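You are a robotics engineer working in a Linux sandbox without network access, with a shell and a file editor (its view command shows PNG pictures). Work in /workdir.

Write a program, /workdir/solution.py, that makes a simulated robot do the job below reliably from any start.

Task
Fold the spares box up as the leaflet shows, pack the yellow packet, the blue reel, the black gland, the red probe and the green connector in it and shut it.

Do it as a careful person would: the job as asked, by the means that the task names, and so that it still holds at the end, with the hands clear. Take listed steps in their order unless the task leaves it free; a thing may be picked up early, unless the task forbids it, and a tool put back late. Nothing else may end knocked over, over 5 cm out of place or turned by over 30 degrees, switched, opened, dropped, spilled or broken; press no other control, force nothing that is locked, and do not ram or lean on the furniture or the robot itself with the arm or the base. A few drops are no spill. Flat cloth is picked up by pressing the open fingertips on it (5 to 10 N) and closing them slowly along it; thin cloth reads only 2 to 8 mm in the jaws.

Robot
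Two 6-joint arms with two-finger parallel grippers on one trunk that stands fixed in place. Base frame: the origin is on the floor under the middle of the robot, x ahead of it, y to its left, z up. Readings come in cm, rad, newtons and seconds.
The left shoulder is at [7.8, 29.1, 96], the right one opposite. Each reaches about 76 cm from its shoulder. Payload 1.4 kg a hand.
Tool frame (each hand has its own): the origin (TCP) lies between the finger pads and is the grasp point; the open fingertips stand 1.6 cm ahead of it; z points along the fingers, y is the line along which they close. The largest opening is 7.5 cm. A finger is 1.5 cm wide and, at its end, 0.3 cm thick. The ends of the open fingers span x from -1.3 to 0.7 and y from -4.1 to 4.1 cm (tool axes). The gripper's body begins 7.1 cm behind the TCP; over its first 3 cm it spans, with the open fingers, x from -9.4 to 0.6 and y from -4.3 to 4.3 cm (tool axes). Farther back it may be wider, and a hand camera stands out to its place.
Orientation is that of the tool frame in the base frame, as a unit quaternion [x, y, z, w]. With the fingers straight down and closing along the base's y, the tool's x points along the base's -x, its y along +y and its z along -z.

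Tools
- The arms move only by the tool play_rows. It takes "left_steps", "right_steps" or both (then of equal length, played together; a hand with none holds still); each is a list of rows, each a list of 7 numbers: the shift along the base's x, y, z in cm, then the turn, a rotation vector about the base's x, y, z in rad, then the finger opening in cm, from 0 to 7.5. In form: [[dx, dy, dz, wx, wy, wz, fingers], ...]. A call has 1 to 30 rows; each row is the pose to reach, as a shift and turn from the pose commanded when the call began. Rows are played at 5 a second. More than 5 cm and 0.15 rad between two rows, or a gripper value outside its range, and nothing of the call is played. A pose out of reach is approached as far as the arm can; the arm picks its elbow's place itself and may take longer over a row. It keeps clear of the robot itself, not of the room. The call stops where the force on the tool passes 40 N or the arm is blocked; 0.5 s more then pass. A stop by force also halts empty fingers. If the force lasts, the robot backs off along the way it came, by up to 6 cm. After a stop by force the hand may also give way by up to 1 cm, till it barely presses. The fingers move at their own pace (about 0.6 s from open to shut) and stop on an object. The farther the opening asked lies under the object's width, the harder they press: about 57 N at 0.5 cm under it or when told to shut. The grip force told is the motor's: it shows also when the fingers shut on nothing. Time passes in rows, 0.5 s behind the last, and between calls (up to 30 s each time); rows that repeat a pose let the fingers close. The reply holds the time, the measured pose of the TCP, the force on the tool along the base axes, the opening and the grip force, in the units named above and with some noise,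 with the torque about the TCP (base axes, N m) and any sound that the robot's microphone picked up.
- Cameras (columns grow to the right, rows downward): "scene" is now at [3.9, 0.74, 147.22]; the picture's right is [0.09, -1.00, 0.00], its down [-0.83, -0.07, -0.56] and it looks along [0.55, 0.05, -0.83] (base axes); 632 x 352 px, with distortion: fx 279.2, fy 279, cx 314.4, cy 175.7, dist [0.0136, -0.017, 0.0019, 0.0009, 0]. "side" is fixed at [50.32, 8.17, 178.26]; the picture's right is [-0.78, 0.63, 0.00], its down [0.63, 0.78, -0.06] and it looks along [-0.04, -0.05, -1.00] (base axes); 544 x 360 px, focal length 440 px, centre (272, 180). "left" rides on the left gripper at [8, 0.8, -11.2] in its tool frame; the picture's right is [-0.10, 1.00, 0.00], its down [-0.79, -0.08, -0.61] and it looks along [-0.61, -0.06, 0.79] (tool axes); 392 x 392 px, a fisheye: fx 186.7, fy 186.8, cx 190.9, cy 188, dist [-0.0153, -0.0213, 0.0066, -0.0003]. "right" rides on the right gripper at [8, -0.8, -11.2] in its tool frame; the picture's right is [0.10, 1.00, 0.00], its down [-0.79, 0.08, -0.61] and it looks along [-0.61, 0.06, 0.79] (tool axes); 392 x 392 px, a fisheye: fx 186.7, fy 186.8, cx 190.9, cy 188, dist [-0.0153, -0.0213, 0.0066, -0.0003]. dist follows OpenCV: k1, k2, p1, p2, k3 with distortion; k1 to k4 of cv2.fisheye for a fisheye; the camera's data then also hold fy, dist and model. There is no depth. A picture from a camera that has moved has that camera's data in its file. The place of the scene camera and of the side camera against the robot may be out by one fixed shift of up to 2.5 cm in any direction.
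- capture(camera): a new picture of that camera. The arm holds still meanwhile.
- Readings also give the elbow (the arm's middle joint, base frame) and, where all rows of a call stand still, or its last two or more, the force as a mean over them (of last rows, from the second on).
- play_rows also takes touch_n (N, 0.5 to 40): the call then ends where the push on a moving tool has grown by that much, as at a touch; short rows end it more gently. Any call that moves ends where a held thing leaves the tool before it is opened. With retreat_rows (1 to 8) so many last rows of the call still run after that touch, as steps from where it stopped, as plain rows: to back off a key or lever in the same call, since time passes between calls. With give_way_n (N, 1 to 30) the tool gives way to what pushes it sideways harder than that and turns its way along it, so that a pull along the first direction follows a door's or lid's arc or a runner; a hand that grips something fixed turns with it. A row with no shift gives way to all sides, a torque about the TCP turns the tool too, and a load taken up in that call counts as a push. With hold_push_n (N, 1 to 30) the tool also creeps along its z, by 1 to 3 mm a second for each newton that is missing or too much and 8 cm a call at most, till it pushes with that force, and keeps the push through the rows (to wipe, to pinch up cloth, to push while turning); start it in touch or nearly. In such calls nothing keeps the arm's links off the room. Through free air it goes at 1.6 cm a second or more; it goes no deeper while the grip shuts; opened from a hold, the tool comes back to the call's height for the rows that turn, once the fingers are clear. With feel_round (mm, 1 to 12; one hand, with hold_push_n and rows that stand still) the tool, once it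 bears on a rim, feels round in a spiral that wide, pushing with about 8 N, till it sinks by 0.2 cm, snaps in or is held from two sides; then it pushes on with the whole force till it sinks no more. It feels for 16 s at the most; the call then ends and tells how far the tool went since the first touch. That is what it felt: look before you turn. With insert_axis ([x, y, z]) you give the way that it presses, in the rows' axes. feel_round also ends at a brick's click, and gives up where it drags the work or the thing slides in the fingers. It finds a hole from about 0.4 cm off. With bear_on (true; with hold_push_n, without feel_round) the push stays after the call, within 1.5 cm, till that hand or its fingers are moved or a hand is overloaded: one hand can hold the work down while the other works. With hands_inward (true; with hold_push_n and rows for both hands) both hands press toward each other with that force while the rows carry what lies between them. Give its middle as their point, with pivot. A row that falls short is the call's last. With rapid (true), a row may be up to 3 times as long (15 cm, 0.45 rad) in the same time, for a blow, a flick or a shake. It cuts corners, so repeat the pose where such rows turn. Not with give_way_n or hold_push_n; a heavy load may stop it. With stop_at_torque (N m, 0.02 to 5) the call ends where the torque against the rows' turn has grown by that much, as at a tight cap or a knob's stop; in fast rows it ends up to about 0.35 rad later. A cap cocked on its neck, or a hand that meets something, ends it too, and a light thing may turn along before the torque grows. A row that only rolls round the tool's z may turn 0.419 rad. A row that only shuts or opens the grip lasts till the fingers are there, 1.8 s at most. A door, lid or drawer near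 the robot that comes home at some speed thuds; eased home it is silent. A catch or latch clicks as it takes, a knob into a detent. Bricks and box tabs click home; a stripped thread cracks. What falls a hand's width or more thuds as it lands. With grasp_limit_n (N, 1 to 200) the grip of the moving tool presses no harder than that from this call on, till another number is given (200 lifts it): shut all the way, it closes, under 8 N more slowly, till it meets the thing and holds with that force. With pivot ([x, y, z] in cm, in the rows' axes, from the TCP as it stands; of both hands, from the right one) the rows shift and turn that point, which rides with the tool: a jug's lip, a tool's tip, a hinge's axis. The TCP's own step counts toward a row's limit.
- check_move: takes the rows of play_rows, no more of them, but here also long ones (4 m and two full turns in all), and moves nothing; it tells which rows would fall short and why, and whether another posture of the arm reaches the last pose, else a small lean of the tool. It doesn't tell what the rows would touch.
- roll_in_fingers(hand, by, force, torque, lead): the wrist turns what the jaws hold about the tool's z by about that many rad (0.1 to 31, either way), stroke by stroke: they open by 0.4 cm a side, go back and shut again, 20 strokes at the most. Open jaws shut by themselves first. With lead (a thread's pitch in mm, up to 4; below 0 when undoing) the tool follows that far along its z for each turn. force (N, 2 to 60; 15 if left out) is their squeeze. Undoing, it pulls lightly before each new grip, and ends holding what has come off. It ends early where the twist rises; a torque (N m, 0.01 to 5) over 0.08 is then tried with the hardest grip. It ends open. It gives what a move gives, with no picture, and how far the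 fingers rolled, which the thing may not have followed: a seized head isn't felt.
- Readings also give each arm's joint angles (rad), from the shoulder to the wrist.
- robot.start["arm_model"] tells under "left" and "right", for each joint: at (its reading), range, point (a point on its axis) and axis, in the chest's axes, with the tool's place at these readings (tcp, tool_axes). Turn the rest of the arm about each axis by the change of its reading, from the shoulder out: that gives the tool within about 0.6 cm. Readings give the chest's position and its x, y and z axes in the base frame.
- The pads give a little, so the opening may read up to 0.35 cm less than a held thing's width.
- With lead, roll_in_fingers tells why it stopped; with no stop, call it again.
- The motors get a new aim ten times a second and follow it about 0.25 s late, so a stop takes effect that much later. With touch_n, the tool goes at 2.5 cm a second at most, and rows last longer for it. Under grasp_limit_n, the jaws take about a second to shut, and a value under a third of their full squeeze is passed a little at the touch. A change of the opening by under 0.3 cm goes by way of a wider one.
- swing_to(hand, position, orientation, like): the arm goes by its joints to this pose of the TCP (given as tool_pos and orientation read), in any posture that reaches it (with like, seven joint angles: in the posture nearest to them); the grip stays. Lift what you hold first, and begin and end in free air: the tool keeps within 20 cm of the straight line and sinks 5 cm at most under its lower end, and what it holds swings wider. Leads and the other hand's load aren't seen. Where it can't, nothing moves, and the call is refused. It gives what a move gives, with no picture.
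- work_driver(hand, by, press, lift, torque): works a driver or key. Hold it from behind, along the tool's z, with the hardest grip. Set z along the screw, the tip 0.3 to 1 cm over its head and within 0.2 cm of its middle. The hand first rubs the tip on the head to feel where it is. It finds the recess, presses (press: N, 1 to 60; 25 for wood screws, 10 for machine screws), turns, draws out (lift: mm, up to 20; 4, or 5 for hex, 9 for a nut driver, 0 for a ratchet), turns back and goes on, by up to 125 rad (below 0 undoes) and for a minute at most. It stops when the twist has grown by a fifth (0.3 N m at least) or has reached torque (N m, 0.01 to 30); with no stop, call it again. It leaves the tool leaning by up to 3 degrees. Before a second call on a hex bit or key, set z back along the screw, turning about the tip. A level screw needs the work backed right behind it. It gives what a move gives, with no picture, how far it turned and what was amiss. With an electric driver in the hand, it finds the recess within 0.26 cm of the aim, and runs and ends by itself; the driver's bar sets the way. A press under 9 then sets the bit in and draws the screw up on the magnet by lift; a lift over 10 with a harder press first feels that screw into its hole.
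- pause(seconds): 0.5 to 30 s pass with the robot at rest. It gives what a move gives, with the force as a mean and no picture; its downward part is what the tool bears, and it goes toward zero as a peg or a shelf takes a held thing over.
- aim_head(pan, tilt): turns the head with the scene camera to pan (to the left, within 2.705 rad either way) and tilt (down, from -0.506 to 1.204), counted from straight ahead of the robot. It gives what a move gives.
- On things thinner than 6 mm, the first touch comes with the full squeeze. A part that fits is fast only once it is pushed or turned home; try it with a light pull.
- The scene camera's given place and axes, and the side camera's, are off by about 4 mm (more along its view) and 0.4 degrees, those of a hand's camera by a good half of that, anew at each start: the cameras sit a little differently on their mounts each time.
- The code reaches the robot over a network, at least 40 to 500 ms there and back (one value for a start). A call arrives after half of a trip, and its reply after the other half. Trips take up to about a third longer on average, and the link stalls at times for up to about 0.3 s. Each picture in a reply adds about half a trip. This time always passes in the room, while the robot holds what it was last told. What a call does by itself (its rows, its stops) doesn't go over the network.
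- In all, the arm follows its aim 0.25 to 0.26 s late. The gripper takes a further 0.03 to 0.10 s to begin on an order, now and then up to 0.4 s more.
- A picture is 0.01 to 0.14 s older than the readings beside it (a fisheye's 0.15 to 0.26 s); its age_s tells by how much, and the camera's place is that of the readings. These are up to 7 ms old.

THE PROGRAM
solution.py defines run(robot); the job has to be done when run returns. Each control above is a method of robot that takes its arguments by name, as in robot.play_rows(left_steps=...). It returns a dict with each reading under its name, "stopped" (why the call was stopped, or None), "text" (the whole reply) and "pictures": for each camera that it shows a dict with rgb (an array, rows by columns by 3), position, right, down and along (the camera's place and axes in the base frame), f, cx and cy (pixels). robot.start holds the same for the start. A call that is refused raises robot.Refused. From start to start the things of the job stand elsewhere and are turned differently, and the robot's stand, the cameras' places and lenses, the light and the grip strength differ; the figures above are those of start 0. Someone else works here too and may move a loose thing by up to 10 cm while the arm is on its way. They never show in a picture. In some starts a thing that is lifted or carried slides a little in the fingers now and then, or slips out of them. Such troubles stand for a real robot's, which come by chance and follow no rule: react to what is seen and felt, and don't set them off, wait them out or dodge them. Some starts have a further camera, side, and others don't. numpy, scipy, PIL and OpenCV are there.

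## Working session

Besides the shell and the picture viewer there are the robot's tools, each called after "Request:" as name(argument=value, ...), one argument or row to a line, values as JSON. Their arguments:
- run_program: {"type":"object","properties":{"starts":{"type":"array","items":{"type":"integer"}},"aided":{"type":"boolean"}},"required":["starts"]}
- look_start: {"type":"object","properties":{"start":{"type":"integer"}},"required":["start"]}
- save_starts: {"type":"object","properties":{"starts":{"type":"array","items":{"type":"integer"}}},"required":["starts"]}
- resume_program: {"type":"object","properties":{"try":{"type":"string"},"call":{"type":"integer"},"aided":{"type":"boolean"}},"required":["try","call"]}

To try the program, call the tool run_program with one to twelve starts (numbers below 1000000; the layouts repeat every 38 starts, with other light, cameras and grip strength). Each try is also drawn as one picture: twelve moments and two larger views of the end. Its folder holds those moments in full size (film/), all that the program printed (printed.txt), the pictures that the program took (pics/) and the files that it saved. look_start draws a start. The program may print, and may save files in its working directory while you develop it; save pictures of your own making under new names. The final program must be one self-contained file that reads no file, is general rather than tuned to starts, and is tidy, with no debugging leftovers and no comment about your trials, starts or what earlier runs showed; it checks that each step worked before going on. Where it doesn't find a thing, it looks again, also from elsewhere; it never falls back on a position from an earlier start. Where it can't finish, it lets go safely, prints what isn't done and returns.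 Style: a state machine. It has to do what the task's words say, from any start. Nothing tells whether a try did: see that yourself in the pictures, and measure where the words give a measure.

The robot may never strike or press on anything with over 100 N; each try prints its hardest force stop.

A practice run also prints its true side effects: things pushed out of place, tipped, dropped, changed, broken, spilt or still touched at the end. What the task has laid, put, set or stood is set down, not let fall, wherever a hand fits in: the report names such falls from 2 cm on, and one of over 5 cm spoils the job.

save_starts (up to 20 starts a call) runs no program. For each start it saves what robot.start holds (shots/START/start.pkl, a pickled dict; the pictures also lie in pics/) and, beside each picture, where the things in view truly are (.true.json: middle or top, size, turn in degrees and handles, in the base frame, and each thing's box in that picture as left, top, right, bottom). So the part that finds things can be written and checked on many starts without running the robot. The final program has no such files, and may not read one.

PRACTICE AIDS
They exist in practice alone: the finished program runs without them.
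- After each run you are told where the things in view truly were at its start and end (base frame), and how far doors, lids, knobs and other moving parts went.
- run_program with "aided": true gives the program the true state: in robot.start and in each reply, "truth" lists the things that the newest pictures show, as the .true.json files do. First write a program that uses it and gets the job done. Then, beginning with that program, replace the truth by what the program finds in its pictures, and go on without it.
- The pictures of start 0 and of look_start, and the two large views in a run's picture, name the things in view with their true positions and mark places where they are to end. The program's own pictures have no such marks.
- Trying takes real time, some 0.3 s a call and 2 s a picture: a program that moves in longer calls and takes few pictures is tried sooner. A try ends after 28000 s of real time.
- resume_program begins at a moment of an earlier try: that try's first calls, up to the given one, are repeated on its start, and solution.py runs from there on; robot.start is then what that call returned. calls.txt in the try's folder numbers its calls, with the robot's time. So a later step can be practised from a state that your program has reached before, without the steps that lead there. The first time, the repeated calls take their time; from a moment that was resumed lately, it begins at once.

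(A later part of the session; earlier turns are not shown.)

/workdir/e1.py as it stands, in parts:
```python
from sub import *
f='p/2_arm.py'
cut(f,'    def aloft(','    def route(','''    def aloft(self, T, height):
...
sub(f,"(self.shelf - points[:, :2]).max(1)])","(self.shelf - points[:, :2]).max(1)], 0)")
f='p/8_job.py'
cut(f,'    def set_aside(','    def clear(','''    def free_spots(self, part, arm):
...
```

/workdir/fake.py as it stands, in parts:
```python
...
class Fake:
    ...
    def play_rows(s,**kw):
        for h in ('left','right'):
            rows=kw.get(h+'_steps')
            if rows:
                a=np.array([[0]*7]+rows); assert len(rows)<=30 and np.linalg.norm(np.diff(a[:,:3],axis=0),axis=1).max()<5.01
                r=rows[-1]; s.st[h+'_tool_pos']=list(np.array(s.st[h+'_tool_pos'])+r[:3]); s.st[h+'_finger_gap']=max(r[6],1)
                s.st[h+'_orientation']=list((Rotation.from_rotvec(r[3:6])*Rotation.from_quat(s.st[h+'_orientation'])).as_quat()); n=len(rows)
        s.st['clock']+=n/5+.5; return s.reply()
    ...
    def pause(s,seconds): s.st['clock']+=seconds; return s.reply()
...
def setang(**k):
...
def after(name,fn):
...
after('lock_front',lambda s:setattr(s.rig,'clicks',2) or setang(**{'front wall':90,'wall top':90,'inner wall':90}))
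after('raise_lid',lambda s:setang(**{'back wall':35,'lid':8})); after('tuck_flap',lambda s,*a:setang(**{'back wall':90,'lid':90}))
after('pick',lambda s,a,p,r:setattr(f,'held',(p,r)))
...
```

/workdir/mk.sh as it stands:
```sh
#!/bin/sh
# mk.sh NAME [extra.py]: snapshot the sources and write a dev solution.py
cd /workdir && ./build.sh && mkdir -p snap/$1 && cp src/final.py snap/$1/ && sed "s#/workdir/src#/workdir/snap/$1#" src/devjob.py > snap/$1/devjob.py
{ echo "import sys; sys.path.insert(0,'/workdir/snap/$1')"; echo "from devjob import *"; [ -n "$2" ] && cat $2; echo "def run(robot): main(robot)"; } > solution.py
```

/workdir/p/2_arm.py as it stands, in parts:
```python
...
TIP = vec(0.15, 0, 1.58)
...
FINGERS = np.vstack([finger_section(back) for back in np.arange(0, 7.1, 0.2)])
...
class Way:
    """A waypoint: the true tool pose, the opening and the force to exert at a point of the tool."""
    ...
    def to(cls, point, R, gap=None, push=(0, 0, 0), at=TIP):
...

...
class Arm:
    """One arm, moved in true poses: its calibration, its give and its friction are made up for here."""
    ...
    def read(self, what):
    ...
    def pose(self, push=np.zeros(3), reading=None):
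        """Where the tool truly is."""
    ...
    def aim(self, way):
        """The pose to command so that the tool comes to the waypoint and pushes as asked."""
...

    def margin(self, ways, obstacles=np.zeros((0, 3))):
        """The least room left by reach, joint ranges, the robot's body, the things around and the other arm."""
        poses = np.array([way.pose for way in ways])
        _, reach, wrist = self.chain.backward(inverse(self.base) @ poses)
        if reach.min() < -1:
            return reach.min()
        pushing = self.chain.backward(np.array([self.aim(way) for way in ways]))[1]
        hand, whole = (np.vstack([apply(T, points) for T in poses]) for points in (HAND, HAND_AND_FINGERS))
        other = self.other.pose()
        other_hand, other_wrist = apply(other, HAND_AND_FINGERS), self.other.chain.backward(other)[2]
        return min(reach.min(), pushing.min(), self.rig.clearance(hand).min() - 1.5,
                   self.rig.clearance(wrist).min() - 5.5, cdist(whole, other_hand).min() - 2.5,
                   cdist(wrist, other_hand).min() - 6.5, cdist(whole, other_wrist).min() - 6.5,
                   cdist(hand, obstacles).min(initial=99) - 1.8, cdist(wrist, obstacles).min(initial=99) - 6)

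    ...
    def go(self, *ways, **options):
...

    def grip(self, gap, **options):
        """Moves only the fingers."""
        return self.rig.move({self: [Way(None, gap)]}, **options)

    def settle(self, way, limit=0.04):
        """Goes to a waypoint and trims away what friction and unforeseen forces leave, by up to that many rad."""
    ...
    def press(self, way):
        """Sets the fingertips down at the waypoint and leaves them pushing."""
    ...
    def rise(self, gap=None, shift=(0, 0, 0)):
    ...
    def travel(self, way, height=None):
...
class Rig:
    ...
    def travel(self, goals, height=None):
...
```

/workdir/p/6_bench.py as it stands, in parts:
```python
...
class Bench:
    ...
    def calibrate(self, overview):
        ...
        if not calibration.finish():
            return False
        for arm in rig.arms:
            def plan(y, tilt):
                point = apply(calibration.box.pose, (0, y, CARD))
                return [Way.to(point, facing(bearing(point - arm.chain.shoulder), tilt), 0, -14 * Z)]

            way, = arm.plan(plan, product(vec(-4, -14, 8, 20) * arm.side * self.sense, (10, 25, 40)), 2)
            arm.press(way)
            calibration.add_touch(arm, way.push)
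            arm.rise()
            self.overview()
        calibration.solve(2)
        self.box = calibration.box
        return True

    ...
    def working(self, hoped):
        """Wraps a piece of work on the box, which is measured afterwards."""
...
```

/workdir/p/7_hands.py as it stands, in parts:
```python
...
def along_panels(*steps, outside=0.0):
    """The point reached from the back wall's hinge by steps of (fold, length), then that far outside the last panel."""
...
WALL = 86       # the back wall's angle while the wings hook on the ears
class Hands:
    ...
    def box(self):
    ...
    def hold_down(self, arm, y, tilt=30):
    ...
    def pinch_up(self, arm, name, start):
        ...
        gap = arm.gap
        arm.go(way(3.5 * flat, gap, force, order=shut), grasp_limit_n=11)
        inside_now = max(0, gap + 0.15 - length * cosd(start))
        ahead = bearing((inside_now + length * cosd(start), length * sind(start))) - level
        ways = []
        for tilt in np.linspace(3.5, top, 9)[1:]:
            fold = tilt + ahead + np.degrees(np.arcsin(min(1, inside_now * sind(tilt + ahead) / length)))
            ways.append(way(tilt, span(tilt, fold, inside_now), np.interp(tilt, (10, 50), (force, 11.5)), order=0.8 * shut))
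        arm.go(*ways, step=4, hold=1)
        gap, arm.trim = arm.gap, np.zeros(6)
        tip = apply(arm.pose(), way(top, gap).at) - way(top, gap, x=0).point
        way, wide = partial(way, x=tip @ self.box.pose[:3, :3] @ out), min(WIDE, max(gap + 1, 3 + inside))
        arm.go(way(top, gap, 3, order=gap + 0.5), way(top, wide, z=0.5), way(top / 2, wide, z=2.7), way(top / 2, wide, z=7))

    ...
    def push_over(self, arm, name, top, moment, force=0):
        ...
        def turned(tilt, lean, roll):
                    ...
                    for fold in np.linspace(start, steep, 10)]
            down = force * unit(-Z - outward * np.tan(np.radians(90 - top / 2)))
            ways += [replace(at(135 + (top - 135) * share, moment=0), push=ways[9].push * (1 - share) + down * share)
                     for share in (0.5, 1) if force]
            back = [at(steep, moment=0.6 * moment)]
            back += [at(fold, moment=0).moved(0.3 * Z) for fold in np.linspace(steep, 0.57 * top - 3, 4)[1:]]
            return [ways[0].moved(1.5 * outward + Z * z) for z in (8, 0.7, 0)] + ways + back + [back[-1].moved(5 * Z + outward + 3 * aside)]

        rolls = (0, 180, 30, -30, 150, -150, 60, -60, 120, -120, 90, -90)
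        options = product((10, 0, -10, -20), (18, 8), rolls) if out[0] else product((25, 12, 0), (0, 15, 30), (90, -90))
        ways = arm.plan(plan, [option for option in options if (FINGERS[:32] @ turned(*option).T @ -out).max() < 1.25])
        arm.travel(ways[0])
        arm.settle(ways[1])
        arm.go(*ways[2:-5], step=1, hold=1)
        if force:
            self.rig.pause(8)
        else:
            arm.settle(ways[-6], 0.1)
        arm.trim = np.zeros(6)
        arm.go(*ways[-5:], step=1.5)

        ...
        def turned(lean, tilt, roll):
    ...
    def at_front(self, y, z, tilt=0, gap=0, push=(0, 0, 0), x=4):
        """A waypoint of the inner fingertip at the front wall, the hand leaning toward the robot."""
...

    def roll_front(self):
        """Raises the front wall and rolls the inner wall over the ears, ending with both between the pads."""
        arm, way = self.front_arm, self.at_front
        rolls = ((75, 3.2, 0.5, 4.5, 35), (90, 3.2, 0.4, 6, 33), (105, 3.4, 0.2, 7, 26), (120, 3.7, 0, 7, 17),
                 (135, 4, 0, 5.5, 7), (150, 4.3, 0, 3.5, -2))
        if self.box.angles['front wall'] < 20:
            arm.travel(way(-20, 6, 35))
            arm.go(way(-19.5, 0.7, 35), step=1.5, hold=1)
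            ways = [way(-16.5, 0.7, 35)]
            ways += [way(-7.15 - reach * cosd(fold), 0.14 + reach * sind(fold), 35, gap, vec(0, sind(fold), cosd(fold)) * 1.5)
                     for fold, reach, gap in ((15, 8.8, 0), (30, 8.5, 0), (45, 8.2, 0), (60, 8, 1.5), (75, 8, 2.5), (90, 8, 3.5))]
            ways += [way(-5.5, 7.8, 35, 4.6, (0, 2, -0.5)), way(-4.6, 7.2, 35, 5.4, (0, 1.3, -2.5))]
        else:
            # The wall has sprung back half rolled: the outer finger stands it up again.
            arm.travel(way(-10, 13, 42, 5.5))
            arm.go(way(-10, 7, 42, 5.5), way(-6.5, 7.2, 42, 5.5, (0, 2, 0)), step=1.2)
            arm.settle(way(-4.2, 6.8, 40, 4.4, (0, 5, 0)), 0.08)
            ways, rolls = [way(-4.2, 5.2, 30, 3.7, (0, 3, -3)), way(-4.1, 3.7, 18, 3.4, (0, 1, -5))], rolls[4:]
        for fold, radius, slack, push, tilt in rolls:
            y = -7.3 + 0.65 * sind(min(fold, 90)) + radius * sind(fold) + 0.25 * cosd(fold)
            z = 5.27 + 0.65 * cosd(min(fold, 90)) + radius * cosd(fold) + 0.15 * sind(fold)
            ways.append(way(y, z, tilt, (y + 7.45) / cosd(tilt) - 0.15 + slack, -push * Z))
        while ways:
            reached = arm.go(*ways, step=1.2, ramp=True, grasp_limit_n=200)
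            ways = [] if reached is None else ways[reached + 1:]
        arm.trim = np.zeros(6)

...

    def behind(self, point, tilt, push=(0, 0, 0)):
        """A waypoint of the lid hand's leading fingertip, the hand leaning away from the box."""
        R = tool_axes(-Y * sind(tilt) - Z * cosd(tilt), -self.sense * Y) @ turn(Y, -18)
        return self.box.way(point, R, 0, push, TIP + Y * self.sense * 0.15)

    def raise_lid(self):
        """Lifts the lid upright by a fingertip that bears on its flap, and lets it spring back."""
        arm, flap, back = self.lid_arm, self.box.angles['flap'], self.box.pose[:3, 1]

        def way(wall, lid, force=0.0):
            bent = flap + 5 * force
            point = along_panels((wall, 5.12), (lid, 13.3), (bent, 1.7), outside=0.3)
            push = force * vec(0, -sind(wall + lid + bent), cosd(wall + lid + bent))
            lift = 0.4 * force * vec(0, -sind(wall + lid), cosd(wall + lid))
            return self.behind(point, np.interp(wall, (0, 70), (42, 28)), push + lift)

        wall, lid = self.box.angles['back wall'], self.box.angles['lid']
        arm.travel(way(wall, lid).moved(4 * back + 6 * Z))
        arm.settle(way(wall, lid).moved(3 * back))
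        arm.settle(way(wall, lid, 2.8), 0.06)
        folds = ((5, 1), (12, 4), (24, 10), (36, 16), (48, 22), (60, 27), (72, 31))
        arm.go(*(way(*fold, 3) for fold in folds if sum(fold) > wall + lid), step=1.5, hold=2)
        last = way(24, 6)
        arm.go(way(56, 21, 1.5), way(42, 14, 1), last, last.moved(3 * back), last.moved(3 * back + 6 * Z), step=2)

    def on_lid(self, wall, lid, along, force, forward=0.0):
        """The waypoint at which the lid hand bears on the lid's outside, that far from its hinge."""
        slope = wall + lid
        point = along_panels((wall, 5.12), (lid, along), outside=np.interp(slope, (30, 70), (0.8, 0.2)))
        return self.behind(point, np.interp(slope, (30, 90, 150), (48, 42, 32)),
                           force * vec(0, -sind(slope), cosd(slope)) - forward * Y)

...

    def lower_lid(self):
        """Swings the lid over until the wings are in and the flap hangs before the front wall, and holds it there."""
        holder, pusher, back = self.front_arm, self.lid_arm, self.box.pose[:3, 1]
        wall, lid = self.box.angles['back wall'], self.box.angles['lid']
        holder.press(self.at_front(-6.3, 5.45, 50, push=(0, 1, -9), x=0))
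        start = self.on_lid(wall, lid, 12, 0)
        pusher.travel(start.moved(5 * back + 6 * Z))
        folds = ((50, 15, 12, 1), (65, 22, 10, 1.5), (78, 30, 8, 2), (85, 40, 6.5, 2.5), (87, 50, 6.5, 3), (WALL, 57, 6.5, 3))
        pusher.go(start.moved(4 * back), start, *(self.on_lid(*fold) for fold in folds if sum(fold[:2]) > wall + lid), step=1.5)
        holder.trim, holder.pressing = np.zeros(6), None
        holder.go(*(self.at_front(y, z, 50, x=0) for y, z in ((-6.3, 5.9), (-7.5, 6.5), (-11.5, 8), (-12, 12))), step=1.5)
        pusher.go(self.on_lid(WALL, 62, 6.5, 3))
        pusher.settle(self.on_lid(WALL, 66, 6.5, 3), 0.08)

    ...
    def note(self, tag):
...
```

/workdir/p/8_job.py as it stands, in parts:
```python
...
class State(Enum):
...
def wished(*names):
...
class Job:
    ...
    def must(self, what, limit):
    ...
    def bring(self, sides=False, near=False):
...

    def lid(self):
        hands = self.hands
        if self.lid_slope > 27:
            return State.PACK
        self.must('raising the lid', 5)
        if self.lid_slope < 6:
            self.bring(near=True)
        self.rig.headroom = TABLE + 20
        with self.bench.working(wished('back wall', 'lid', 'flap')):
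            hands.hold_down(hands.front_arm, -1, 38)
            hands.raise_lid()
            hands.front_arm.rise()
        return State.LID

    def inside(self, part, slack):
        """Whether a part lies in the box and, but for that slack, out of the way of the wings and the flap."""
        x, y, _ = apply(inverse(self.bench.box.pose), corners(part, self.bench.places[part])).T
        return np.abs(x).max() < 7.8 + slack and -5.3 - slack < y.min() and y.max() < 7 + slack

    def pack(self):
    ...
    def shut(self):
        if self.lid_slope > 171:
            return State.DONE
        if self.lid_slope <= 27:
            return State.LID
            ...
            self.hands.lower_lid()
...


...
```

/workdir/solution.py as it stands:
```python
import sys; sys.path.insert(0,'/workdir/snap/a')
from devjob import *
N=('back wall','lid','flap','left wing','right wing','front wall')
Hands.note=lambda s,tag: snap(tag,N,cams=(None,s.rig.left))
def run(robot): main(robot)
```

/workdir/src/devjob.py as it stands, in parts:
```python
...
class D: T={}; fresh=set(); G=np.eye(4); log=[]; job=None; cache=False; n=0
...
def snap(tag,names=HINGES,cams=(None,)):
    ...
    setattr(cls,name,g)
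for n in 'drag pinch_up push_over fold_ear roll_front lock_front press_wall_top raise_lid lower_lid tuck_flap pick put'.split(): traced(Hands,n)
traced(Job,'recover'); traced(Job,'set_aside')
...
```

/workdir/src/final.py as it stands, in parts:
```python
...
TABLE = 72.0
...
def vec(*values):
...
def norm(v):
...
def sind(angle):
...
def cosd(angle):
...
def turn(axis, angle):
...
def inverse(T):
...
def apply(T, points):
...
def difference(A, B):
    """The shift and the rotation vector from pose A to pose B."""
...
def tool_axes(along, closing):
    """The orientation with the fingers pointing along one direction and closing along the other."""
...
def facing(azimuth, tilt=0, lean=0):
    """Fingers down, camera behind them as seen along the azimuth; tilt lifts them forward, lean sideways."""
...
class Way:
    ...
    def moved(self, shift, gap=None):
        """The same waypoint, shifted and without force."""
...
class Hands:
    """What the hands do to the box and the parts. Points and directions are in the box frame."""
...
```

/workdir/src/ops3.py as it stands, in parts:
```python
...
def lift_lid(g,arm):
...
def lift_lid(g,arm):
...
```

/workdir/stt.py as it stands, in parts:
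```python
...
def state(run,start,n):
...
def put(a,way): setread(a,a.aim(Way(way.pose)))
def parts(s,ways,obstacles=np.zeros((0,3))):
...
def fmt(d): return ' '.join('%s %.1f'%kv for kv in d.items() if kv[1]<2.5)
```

```bash
cd /workdir; cat > q5.py <<'E'
from stt import *
for s,n in ((14,343),(15,402),(8,351)):
  job=state('059',s,n); h=job.hands; f,l=h.front_arm,h.lid_arm; print('start',s)
  for fx,fl in ((4,25),(5,25)):
    R=tool_axes(-Z,-h.sense*Y)@turn(Y,-fl); w=h.box.way((fx*h.sense,-6.82,1.1),R,0.9); put(f,w); print(' front',fx,fl)
    res=[]
    for x,tilt,lean,az in product((-7.5,-6.5),(5,12,20,28),(-10,0,10),(-25,0,25)):
        way=h.box.way((x*h.sense,-6.2,5.55),facing(-90+az*h.sense,tilt,lean*h.sense),0,-22*Z)
        d=parts(l,[way.moved(5*Z),way]); c=parts(l,[Way(l.base@l.aim(way))]); d.update({k+'c':c[k] for k in('hh','wh','hw')})
        res.append((min(d.values()),(x,tilt,lean,az),d,norm(difference(way.pose,l.base@l.aim(way))[:3])))
    for t in (5,12,20,28):
        m,o,d,lag=max([r for r in res if r[1][1]==t],key=lambda r:r[0]); print('   ',o,fmt(d),'lag %.1f'%lag)
E
python3 q5.py
```

```text
start 14
 front 4 25
    (-7.5, 5, -10, 0) reach -2.2 push -2.2 hh 0.4 hhc -0.8 whc -2.6 lag 10.8
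    (-7.5, 12, -10, -25) reach -1.4 push -1.4 hh 0.4 hhc -0.7 whc -1.9 lag 10.7
    (-7.5, 20, 0, -25) reach 0.2 push 0.2 hh 1.2 hhc 0.3 whc -0.8 lag 11.3
    (-7.5, 28, 10, -25) reach 1.3 push 1.3 hh 2.1 hhc 2.4 whc 1.7 lag 12.0
 front 5 25
    (-7.5, 5, -10, 0) reach -2.2 push -2.2 hh 1.3 hhc -0.1 whc -1.6 lag 10.8
    (-7.5, 12, -10, -25) reach -1.4 push -1.4 hh 1.3 hhc 0.2 whc -0.9 lag 10.7
    (-7.5, 20, 0, -25) reach 0.2 push 0.2 hh 2.2 hhc 1.2 whc 0.2 lag 11.3
    (-6.5, 28, 10, -25) reach 2.1 push 2.1 hh 2.1 hhc 2.4 whc 1.7 lag 11.8
start 15
 front 4 25
    (-6.5, 5, 0, 25) reach -3.1 push -3.1 hh -0.6 hhc -1.3 whc -2.8 lag 8.6
    (-6.5, 12, 0, -25) reach -1.6 push -1.6 hh 1.0 hhc 0.4 whc -1.2 lag 8.6
    (-6.5, 20, 10, -25) reach -0.2 push -0.2 hh 1.9 hhc 2.3 whc -0.0 lag 9.4
    (-7.5, 28, 10, -25) reach 2.3 push 2.3 hh 2.1 whc 0.1 lag 11.0
 front 5 25
    (-7.5, 5, -10, 0) reach -1.6 push -1.6 hh 1.3 hhc -0.1 whc -2.9 lag 9.2
    (-6.5, 12, 0, -25) reach -1.6 push -1.6 hh 1.9 hhc 1.3 whc -0.3 lag 8.6
    (-6.5, 20, 10, -25) reach -0.2 push -0.2 whc 0.9 lag 9.4
    (-7.5, 28, 10, -25) reach 2.3 push 2.3 whc 0.9 lag 11.0
start 8
 front 4 25
    (-7.5, 5, -10, 0) reach -1.7 push -1.7 hh 0.4 hhc -1.5 whc -2.6 hwc 2.5 lag 11.5
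    (-7.5, 12, -10, -25) reach -1.0 push -1.0 hh 0.4 hhc -1.4 whc -2.0 hwc 2.1 lag 11.3
    (-7.5, 20, 0, 0) reach -0.8 push -0.8 hh 2.0 hhc -0.7 whc 0.3 lag 11.5
    (-7.5, 28, 10, -25) reach 1.4 push 1.4 hh 2.1 hhc 1.6 whc 1.7 lag 13.0
 front 5 25
    (-7.5, 5, -10, 0) reach -1.7 push -1.7 hh 1.3 hhc -0.6 whc -1.7 lag 11.5
    (-7.5, 12, -10, -25) reach -1.0 push -1.0 hh 1.3 hhc -0.5 whc -1.0 lag 11.3
    (-7.5, 20, 0, -25) reach 0.5 push 0.5 hh 2.2 hhc 0.6 whc 0.0 lag 12.3
    (-6.5, 28, 10, -25) reach 2.2 push 2.3 hh 2.1 hhc 1.5 whc 1.7 lag 12.9
```

```bash
cd /workdir
python3 - <<'E'
import re
def sub(f,a,b):
    s=open(f).read(); assert s.count(a)==1,(f,a[:40],s.count(a)); open(f,'w').write(s.replace(a,b))
def cut(f,a,b,new):
    s=open(f).read(); i=s.index(a); j=s.index(b,i); open(f,'w').write(s[:i]+new+s[j:])
A,H,J,B='p/2_arm.py','p/7_hands.py','p/8_job.py','p/6_bench.py'
sub(A,'''    def margin(self, ways,''','''    def eased(self, way):
        """The waypoint with no more force than the arm can exert there without being taken for blocked."""
        lag = norm(self.aim(way) [:3, 3] - self.aim(Way(way.pose))[:3, 3])
        return replace(way, push=way.push * min(1, 9 / max(lag, 1)))

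    def margin(self, ways,'''.replace(') [',')['))
sub(A,'''    def grip(self, gap, **options):''','''    def follow(self, *ways, **options):
        """Goes through the waypoints, even if the card slips from between the fingers on the way."""
        for _ in range(5):
            reached = self.go(*ways, **options)
            if reached is None:
                break
            ways = ways[min(reached + 1, len(ways) - 1):]

    def grip(self, gap, **options):''')
sub(B,'''            arm.press(way)
''','''            way = arm.eased(way)
            arm.press(way)
''')
sub(H,'arm.go(*ways, step=4, hold=1)\n        gap, arm.trim','arm.go(*ways[:-1], arm.eased(ways[-1]), step=4, hold=1)\n        gap, arm.trim')
cut(H,'        rolls = (0, 180, 30, -30,','        arm.trim = np.zeros(6)\n        arm.go(*ways[-5:]','''        if out[0]:
            options = sorted(product((0, 10, -10), (18, 28, 8), range(-150, 181, 30)),
                             key=lambda o: abs(abs(o[2]) - 90) / 30 + abs(o[0] - 4) / 10 + abs(o[1] - 20) / 12)
        else:
            options = product((25, 12, 0), (0, 15, 30), (90, -90))
        options = [option for option in options if (FINGERS[:32] @ turned(*option).T @ -out).max() < 1.25]
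        ways = [arm.eased(way) for way in arm.plan(plan, options, 0.9)]
        arm.travel(ways[0])
        arm.settle(ways[1])
        if force:
            arm.go(*ways[2:10], step=1)
            arm.settle(ways[10], 0.06)
            arm.go(*ways[11:-5], step=1, hold=1)
            self.rig.pause(8)
        else:
            arm.go(*ways[2:-5], step=1)
            arm.settle(ways[-6], 0.1)
''')
cut(H,'    def roll_front(self):','    def behind(self','''    def fingertips(self, arm):
        return apply(inverse(self.box.pose) @ arm.pose(), TIP)

    def roll_front(self):
        """Raises the front wall and rolls the inner wall over the ears, ending with both between the pads."""
        arm, way = self.front_arm, self.at_front
        if self.box.angles['front wall'] < 20:
            arm.travel(way(-20, 6, 35))
            arm.go(way(-19.5, 0.7, 35), step=1.5, hold=1)
            ways = [way(-16.5, 0.7, 35)]
            ways += [way(-7.15 - reach * cosd(fold), 0.14 + reach * sind(fold), 35, gap, vec(0, sind(fold), cosd(fold)) * 1.5)
                     for fold, reach, gap in ((15, 8.8, 0), (30, 8.5, 0), (45, 8.2, 0), (60, 8, 1.5), (75, 8, 2.5), (90, 8, 3.5))]
            ways += [way(-5.5, 7.8, 35, 4.6, (0, 2, -0.5)), way(-4.6, 7.2, 35, 5.4, (0, 1.3, -2.5)),
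                     way(-3.5, 6.4, 35, 5.15, -4.5 * Z), way(-3.45, 5.4, 33, 5, -6 * Z), way(-3.45, 4.5, 26, 4.6, -7 * Z),
                     way(-3.55, 3.55, 17, 4.1, -7 * Z)]
        else:
            # The wall has sprung back half rolled: the outer finger stands it up again.
            arm.travel(way(-10, 13, 42, 5.5))
            arm.go(way(-10, 7, 42, 5.5), way(-6.5, 7.2, 42, 5.5, (0, 2, 0)), step=1.2)
            arm.settle(way(-4.2, 6.8, 40, 4.4, (0, 5, 0)), 0.08)
            ways = [way(-4.2, 5.2, 30, 3.7, (0, 3, -3)), way(-4.1, 3.7, 18, 3.4, (0, 1, -5))]
        arm.follow(*ways, step=1.2, ramp=True, hold=1, grasp_limit_n=200)
        self.note('rolled')
        gap = min(3.75, ways[-1].gap)
        for inward, down in ((0, 8), (-3, 12), (3, 12), (-5, 16), (4, 16), (0, 22)):
            arm.follow(way(gap - 7.35, 2.4, 8, gap, (0, inward, -down)), step=1, hold=1)
            self.note(f'down {inward} {down}')
            if self.fingertips(arm)[2] < 2.8:
                break
        arm.follow(way(-4.7, 1.6, -2, 2.6, -3.5 * Z), step=1.2, ramp=True)
        arm.trim = np.zeros(6)

    def lock_front(self):
        """Squeezes the inner wall's foot up to the slots, has the other hand press it down into them and lets go."""
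        arm, presser, way = self.front_arm, self.lid_arm, self.at_front

        def squeeze(tilt=0, gap=1.1):
            arm.follow(replace(way(-6.05, 1.15, tilt, gap), gap=0), step=0.5, hold=4)

        if arm.gap < 4.3:
            squeeze(-8, 1.7)
            squeeze()
            self.note('squeezed')
        if (width := arm.gap) < 1.2:
            # The pads now hold so loosely that the inner wall can slide down between them.
            arm.follow(way(-6.25, 1.15, 0, width), hold=4)
            self.note('relaxed')
        if width < 1.2 and self.rig.clicks < 2:
            presser.rise()
            middle = apply(inverse(self.box.pose) @ arm.pose(), TIP - 4.8 * Z)[1]

            def plan(x, tilt, lean, azimuth):
                ridge = self.box.way((x * self.sense, middle + 0.55, 5.55), facing(azimuth * self.sense - 90, tilt, lean * self.sense),
                                     0, (0, -3, -22), vec(-0.4, 0, TIP[2]))
                return [ridge.moved(8 * Z), ridge]

            presser.press(presser.plan(plan, product((-7.5, -6.5), (28, 33), (10, 18, 0), (-25, -10)))[1])
            self.note('pressed')
            for _ in range(3):
                if self.rig.clicks >= 2:
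                    break
                arm.follow(way(-6.25, 1.0, 0, width, -12 * Z), step=0.8, hold=3)
                self.note('dragged')
                if self.rig.clicks < 2:
                    arm.follow(way(-6.25, 1.6, 0, width + 0.4), step=0.8, hold=2)
                    squeeze()
                    arm.follow(way(-6.25, 1.15, 0, width), hold=3)
        for x, z in ((4, 2), (4, 2), (4.3, 2.6), (7, 9)):
            arm.go(way(-3.5, z, 0, 6.5, x=x), step=2)
        self.note('let go')

    def press_wall_top(self):
        """Drives the inner wall's tabs home from above."""
        self.front_arm.press(self.at_front(-6.45, 5.55, 5, push=-25 * Z, x=0))
        self.front_arm.rise()

''')
cut(H,'    def raise_lid(self):','    def on_lid(self','''    def lift_lid(self):
        """Takes the flap between the pads and lifts the lid by it, so that it springs back clear of the table."""
        arm, angles = self.lid_arm, self.box.angles

        def way(wall, lid, gap=0.0, along=1.7, force=0.0):
            flap = angles['flap'] - wall / 8
            R = self.behind(np.zeros(3), 90 - wall - lid - flap).pose[:3, :3]
            push = self.box.pose[:3, :3] @ vec(0, -sind(wall + lid), cosd(wall + lid)) * force
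            return Way.to(apply(self.box.pose, along_panels((wall, 5.12), (lid, 13.3), (flap, along))), R, gap, push)

        start = max(0, angles['back wall']), max(0, angles['lid'])
        arm.travel(way(*start, 3.2, 8))
        arm.settle(way(*start, 3.2, 5.5))
        arm.go(way(*start, 3.2), step=1.2, hold=1)
        arm.grip(0, hold=4, grasp_limit_n=20)
        folds = [fold for fold in ((10, 4), (22, 9), (35, 14), (48, 20)) if sum(fold) > sum(start)]
        arm.follow(*(way(*fold, force=1.5) for fold in folds), step=1.5, hold=8)
        self.note('lifted')
        arm.follow(way(35, 14, force=1), way(22, 8), step=1.5)
        arm.go(way(20, 7, 3.2), way(20, 7, 3.2, 8), step=1.5)

''')
cut(H,'    def lower_lid(self):','        holder.trim, holder.pressing','''    def swing_lid(self, last):
        """Sets the lid hand behind the lid and pushes it up until it slopes that much."""
        pusher, back = self.lid_arm, self.box.pose[:3, 1]
        wall, lid = self.box.angles['back wall'], self.box.angles['lid']
        start = self.on_lid(wall, lid, 12, 0)
        pusher.travel(start.moved(5 * back + 6 * Z))
        folds = ((25, 8, 12, 1), (38, 12, 12, 1), (50, 15, 12, 1), (65, 22, 10, 1.5), (78, 30, 8, 2), (85, 40, 6.5, 2.5),
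                 (87, 50, 6.5, 3), (WALL, 57, 6.5, 3))
        pusher.go(start.moved(4 * back), start,
                  *(self.on_lid(*fold) for fold in folds if wall + lid < sum(fold[:2]) <= last), step=1.5, grasp_limit_n=200)

    def raise_lid(self):
        """Stands the back wall and the lid up, and lets them spring back."""
        self.swing_lid(110)
        self.rig.pause(3)
        self.note('raised')
        last = self.on_lid(30, 6, 12, 0)
        self.lid_arm.go(self.on_lid(65, 22, 10, 1), self.on_lid(48, 14, 12, 0), last, last.moved(4 * self.box.pose[:3, 1]),
                        last.moved(5 * self.box.pose[:3, 1] + 6 * Z), step=2)

    def lower_lid(self):
        """Swings the lid over until the wings are in and the flap hangs before the front wall, and holds it there."""
        holder, pusher = self.front_arm, self.lid_arm
        holder.press(self.at_front(-6.3, 5.45, 50, push=(0, 1, -9), x=0))
        self.swing_lid(WALL + 57)
''')
cut(J,'    def lid(self):','    def inside(self','''    def lid(self):
        hands = self.hands
        if self.lid_slope > (36 if self.tries['raising the lid'] < 4 else 20):
            return State.PACK
        self.must('raising the lid', 7)
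        if self.lid_slope < 6:
            self.bring(near=True)
        self.rig.headroom = TABLE + 20
        low = self.lid_slope < 16
        with self.bench.working({'back wall': 20, 'lid': 5, 'flap': self.angles['flap']} if low else wished('back wall', 'lid')):
            hands.hold_down(hands.front_arm, -1, 38)
            if low:
                hands.lift_lid()
            else:
                hands.raise_lid()
            hands.front_arm.rise()
        return State.LID

''')
sub(J,'if self.lid_slope <= 27:','if self.lid_slope <= 20:')
s=open('src/devjob.py').read().replace("press_wall_top raise_lid","press_wall_top lift_lid raise_lid"); open('src/devjob.py','w').write(s)
s=open('fake.py').read().replace("after('raise_lid',","after('lift_lid',lambda s:setang(**{'back wall':18,'lid':5})); after('raise_lid',").replace("s.st[h+'_finger_gap']=max(r[6],1)","s.st[h+'_finger_gap']=max(r[6],.85)"); open('fake.py','w').write(s)
E
./build.sh; for s in 14 15 8; do python3 fake.py $s > f_$s.txt 2>&1 & done; wait; for s in 14 15 8; do awk '/push_over/{f=1} f' f_$s.txt | grep -v "^pick\|^put\|    at\|fold_ear\|(30, \|pinch\|^drag" | cut -c1-110; done
```

```text
push_over left left side 153 18 16
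   <left (0, 18, -90) 2.3>
push_over right right side 153 18 16
   <right (0, 18, -90) 1.4>
roll_front
lock_front
   <right (-7.5, 28, 10, -25) 1.8>
   <right (1, 0, 0) 4.2>
   <right (-1, 20, 0) 2.0>
   <right (-1, 0, 0) 4.2>
push_over right left wing 165 16 9.5
   <right (0, 18, -90) 3.7>
      margin left -0.6 <module> wings rise
push_over right right wing 165 16 9.5
   <right (0, 18, -90) 3.6>
      margin left -0.6 <module> wings rise
push_over right flap 104 20
   <right (25, 0, 90) 5.6>
      margin left -1.7 <module> wings rise
lift_lid
raise_lid
lower_lid
tuck_flap
END SHUT 1024 s cpu 19
push_over right right side 153 18 16
   <right (0, 18, 90) 2.3>
push_over left left side 153 18 16
   <left (0, 18, 90) 1.4>
roll_front
lock_front
   <left (-7.5, 33, 10, -25) 1.6>
   <left (1, 20, 0) 2.0>
   <left (1, 0, 0) 4.2>
   <left (1, 0, 0) 4.0>
push_over left left wing 165 16 9.5
   <left (0, 18, -90) 3.5>
      margin right -0.3 <module> wings rise
push_over left right wing 165 16 9.5
   <left (0, 8, -90) 2.2>
      margin right -0.3 <module> wings rise
push_over left flap 104 20
   <left (25, 15, -90) 2.0>
      margin right -1.5 <module> wings rise
lift_lid
raise_lid
lower_lid
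tuck_flap
END SHUT 1067 s cpu 20
push_over left left side 153 18 16
   <left (0, 18, -90) 3.0>
push_over right right side 153 18 16
   <right (-10, 28, -90) 1.2>
roll_front
lock_front
   <right (-7.5, 28, 10, -25) 1.8>
      margin left -0.2 front lock_front
   <right (1, 0, 0) 3.8>
   <right (-1, 10, 0) 2.6>
   <right (-1, 0, 0) 4.2>
push_over right left wing 165 16 9.5
   <right (0, 18, -90) 3.7>
      margin left -0.3 <module> wings rise
push_over right right wing 165 16 9.5
   <right (0, 18, -90) 2.3>
      margin left -0.3 <module> wings rise
push_over right flap 104 20
   <right (25, 0, 90) 5.6>
      margin left -1.5 <module> wings rise
lift_lid
raise_lid
lower_lid
tuck_flap
END SHUT 1017 s cpu 19
```

```bash
cd /workdir; cat > x1.py <<'E'
D.cache=True
N=('back wall','lid','flap','left wing','right wing','front wall')
F=('front wall','wall top','inner wall','left side','right side','left front ear','right front ear')
def note(s,tag):
    front=tag.split()[0] in ('rolled','down','squeezed','relaxed','pressed','dragged','let')
    who=s.lid_arm if tag in('pressed','dragged','lifted','raised') else s.front_arm
    snap(tag+' '+str(s.fingertips(who)),F if front else N,cams=(None,s.lid_arm if front else s.front_arm))
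Hands.note=note
E
./mk.sh b x1.py; cat solution.py | head -3
```

```text
import sys; sys.path.insert(0,'/workdir/snap/b')
from devjob import *
D.cache=True
```

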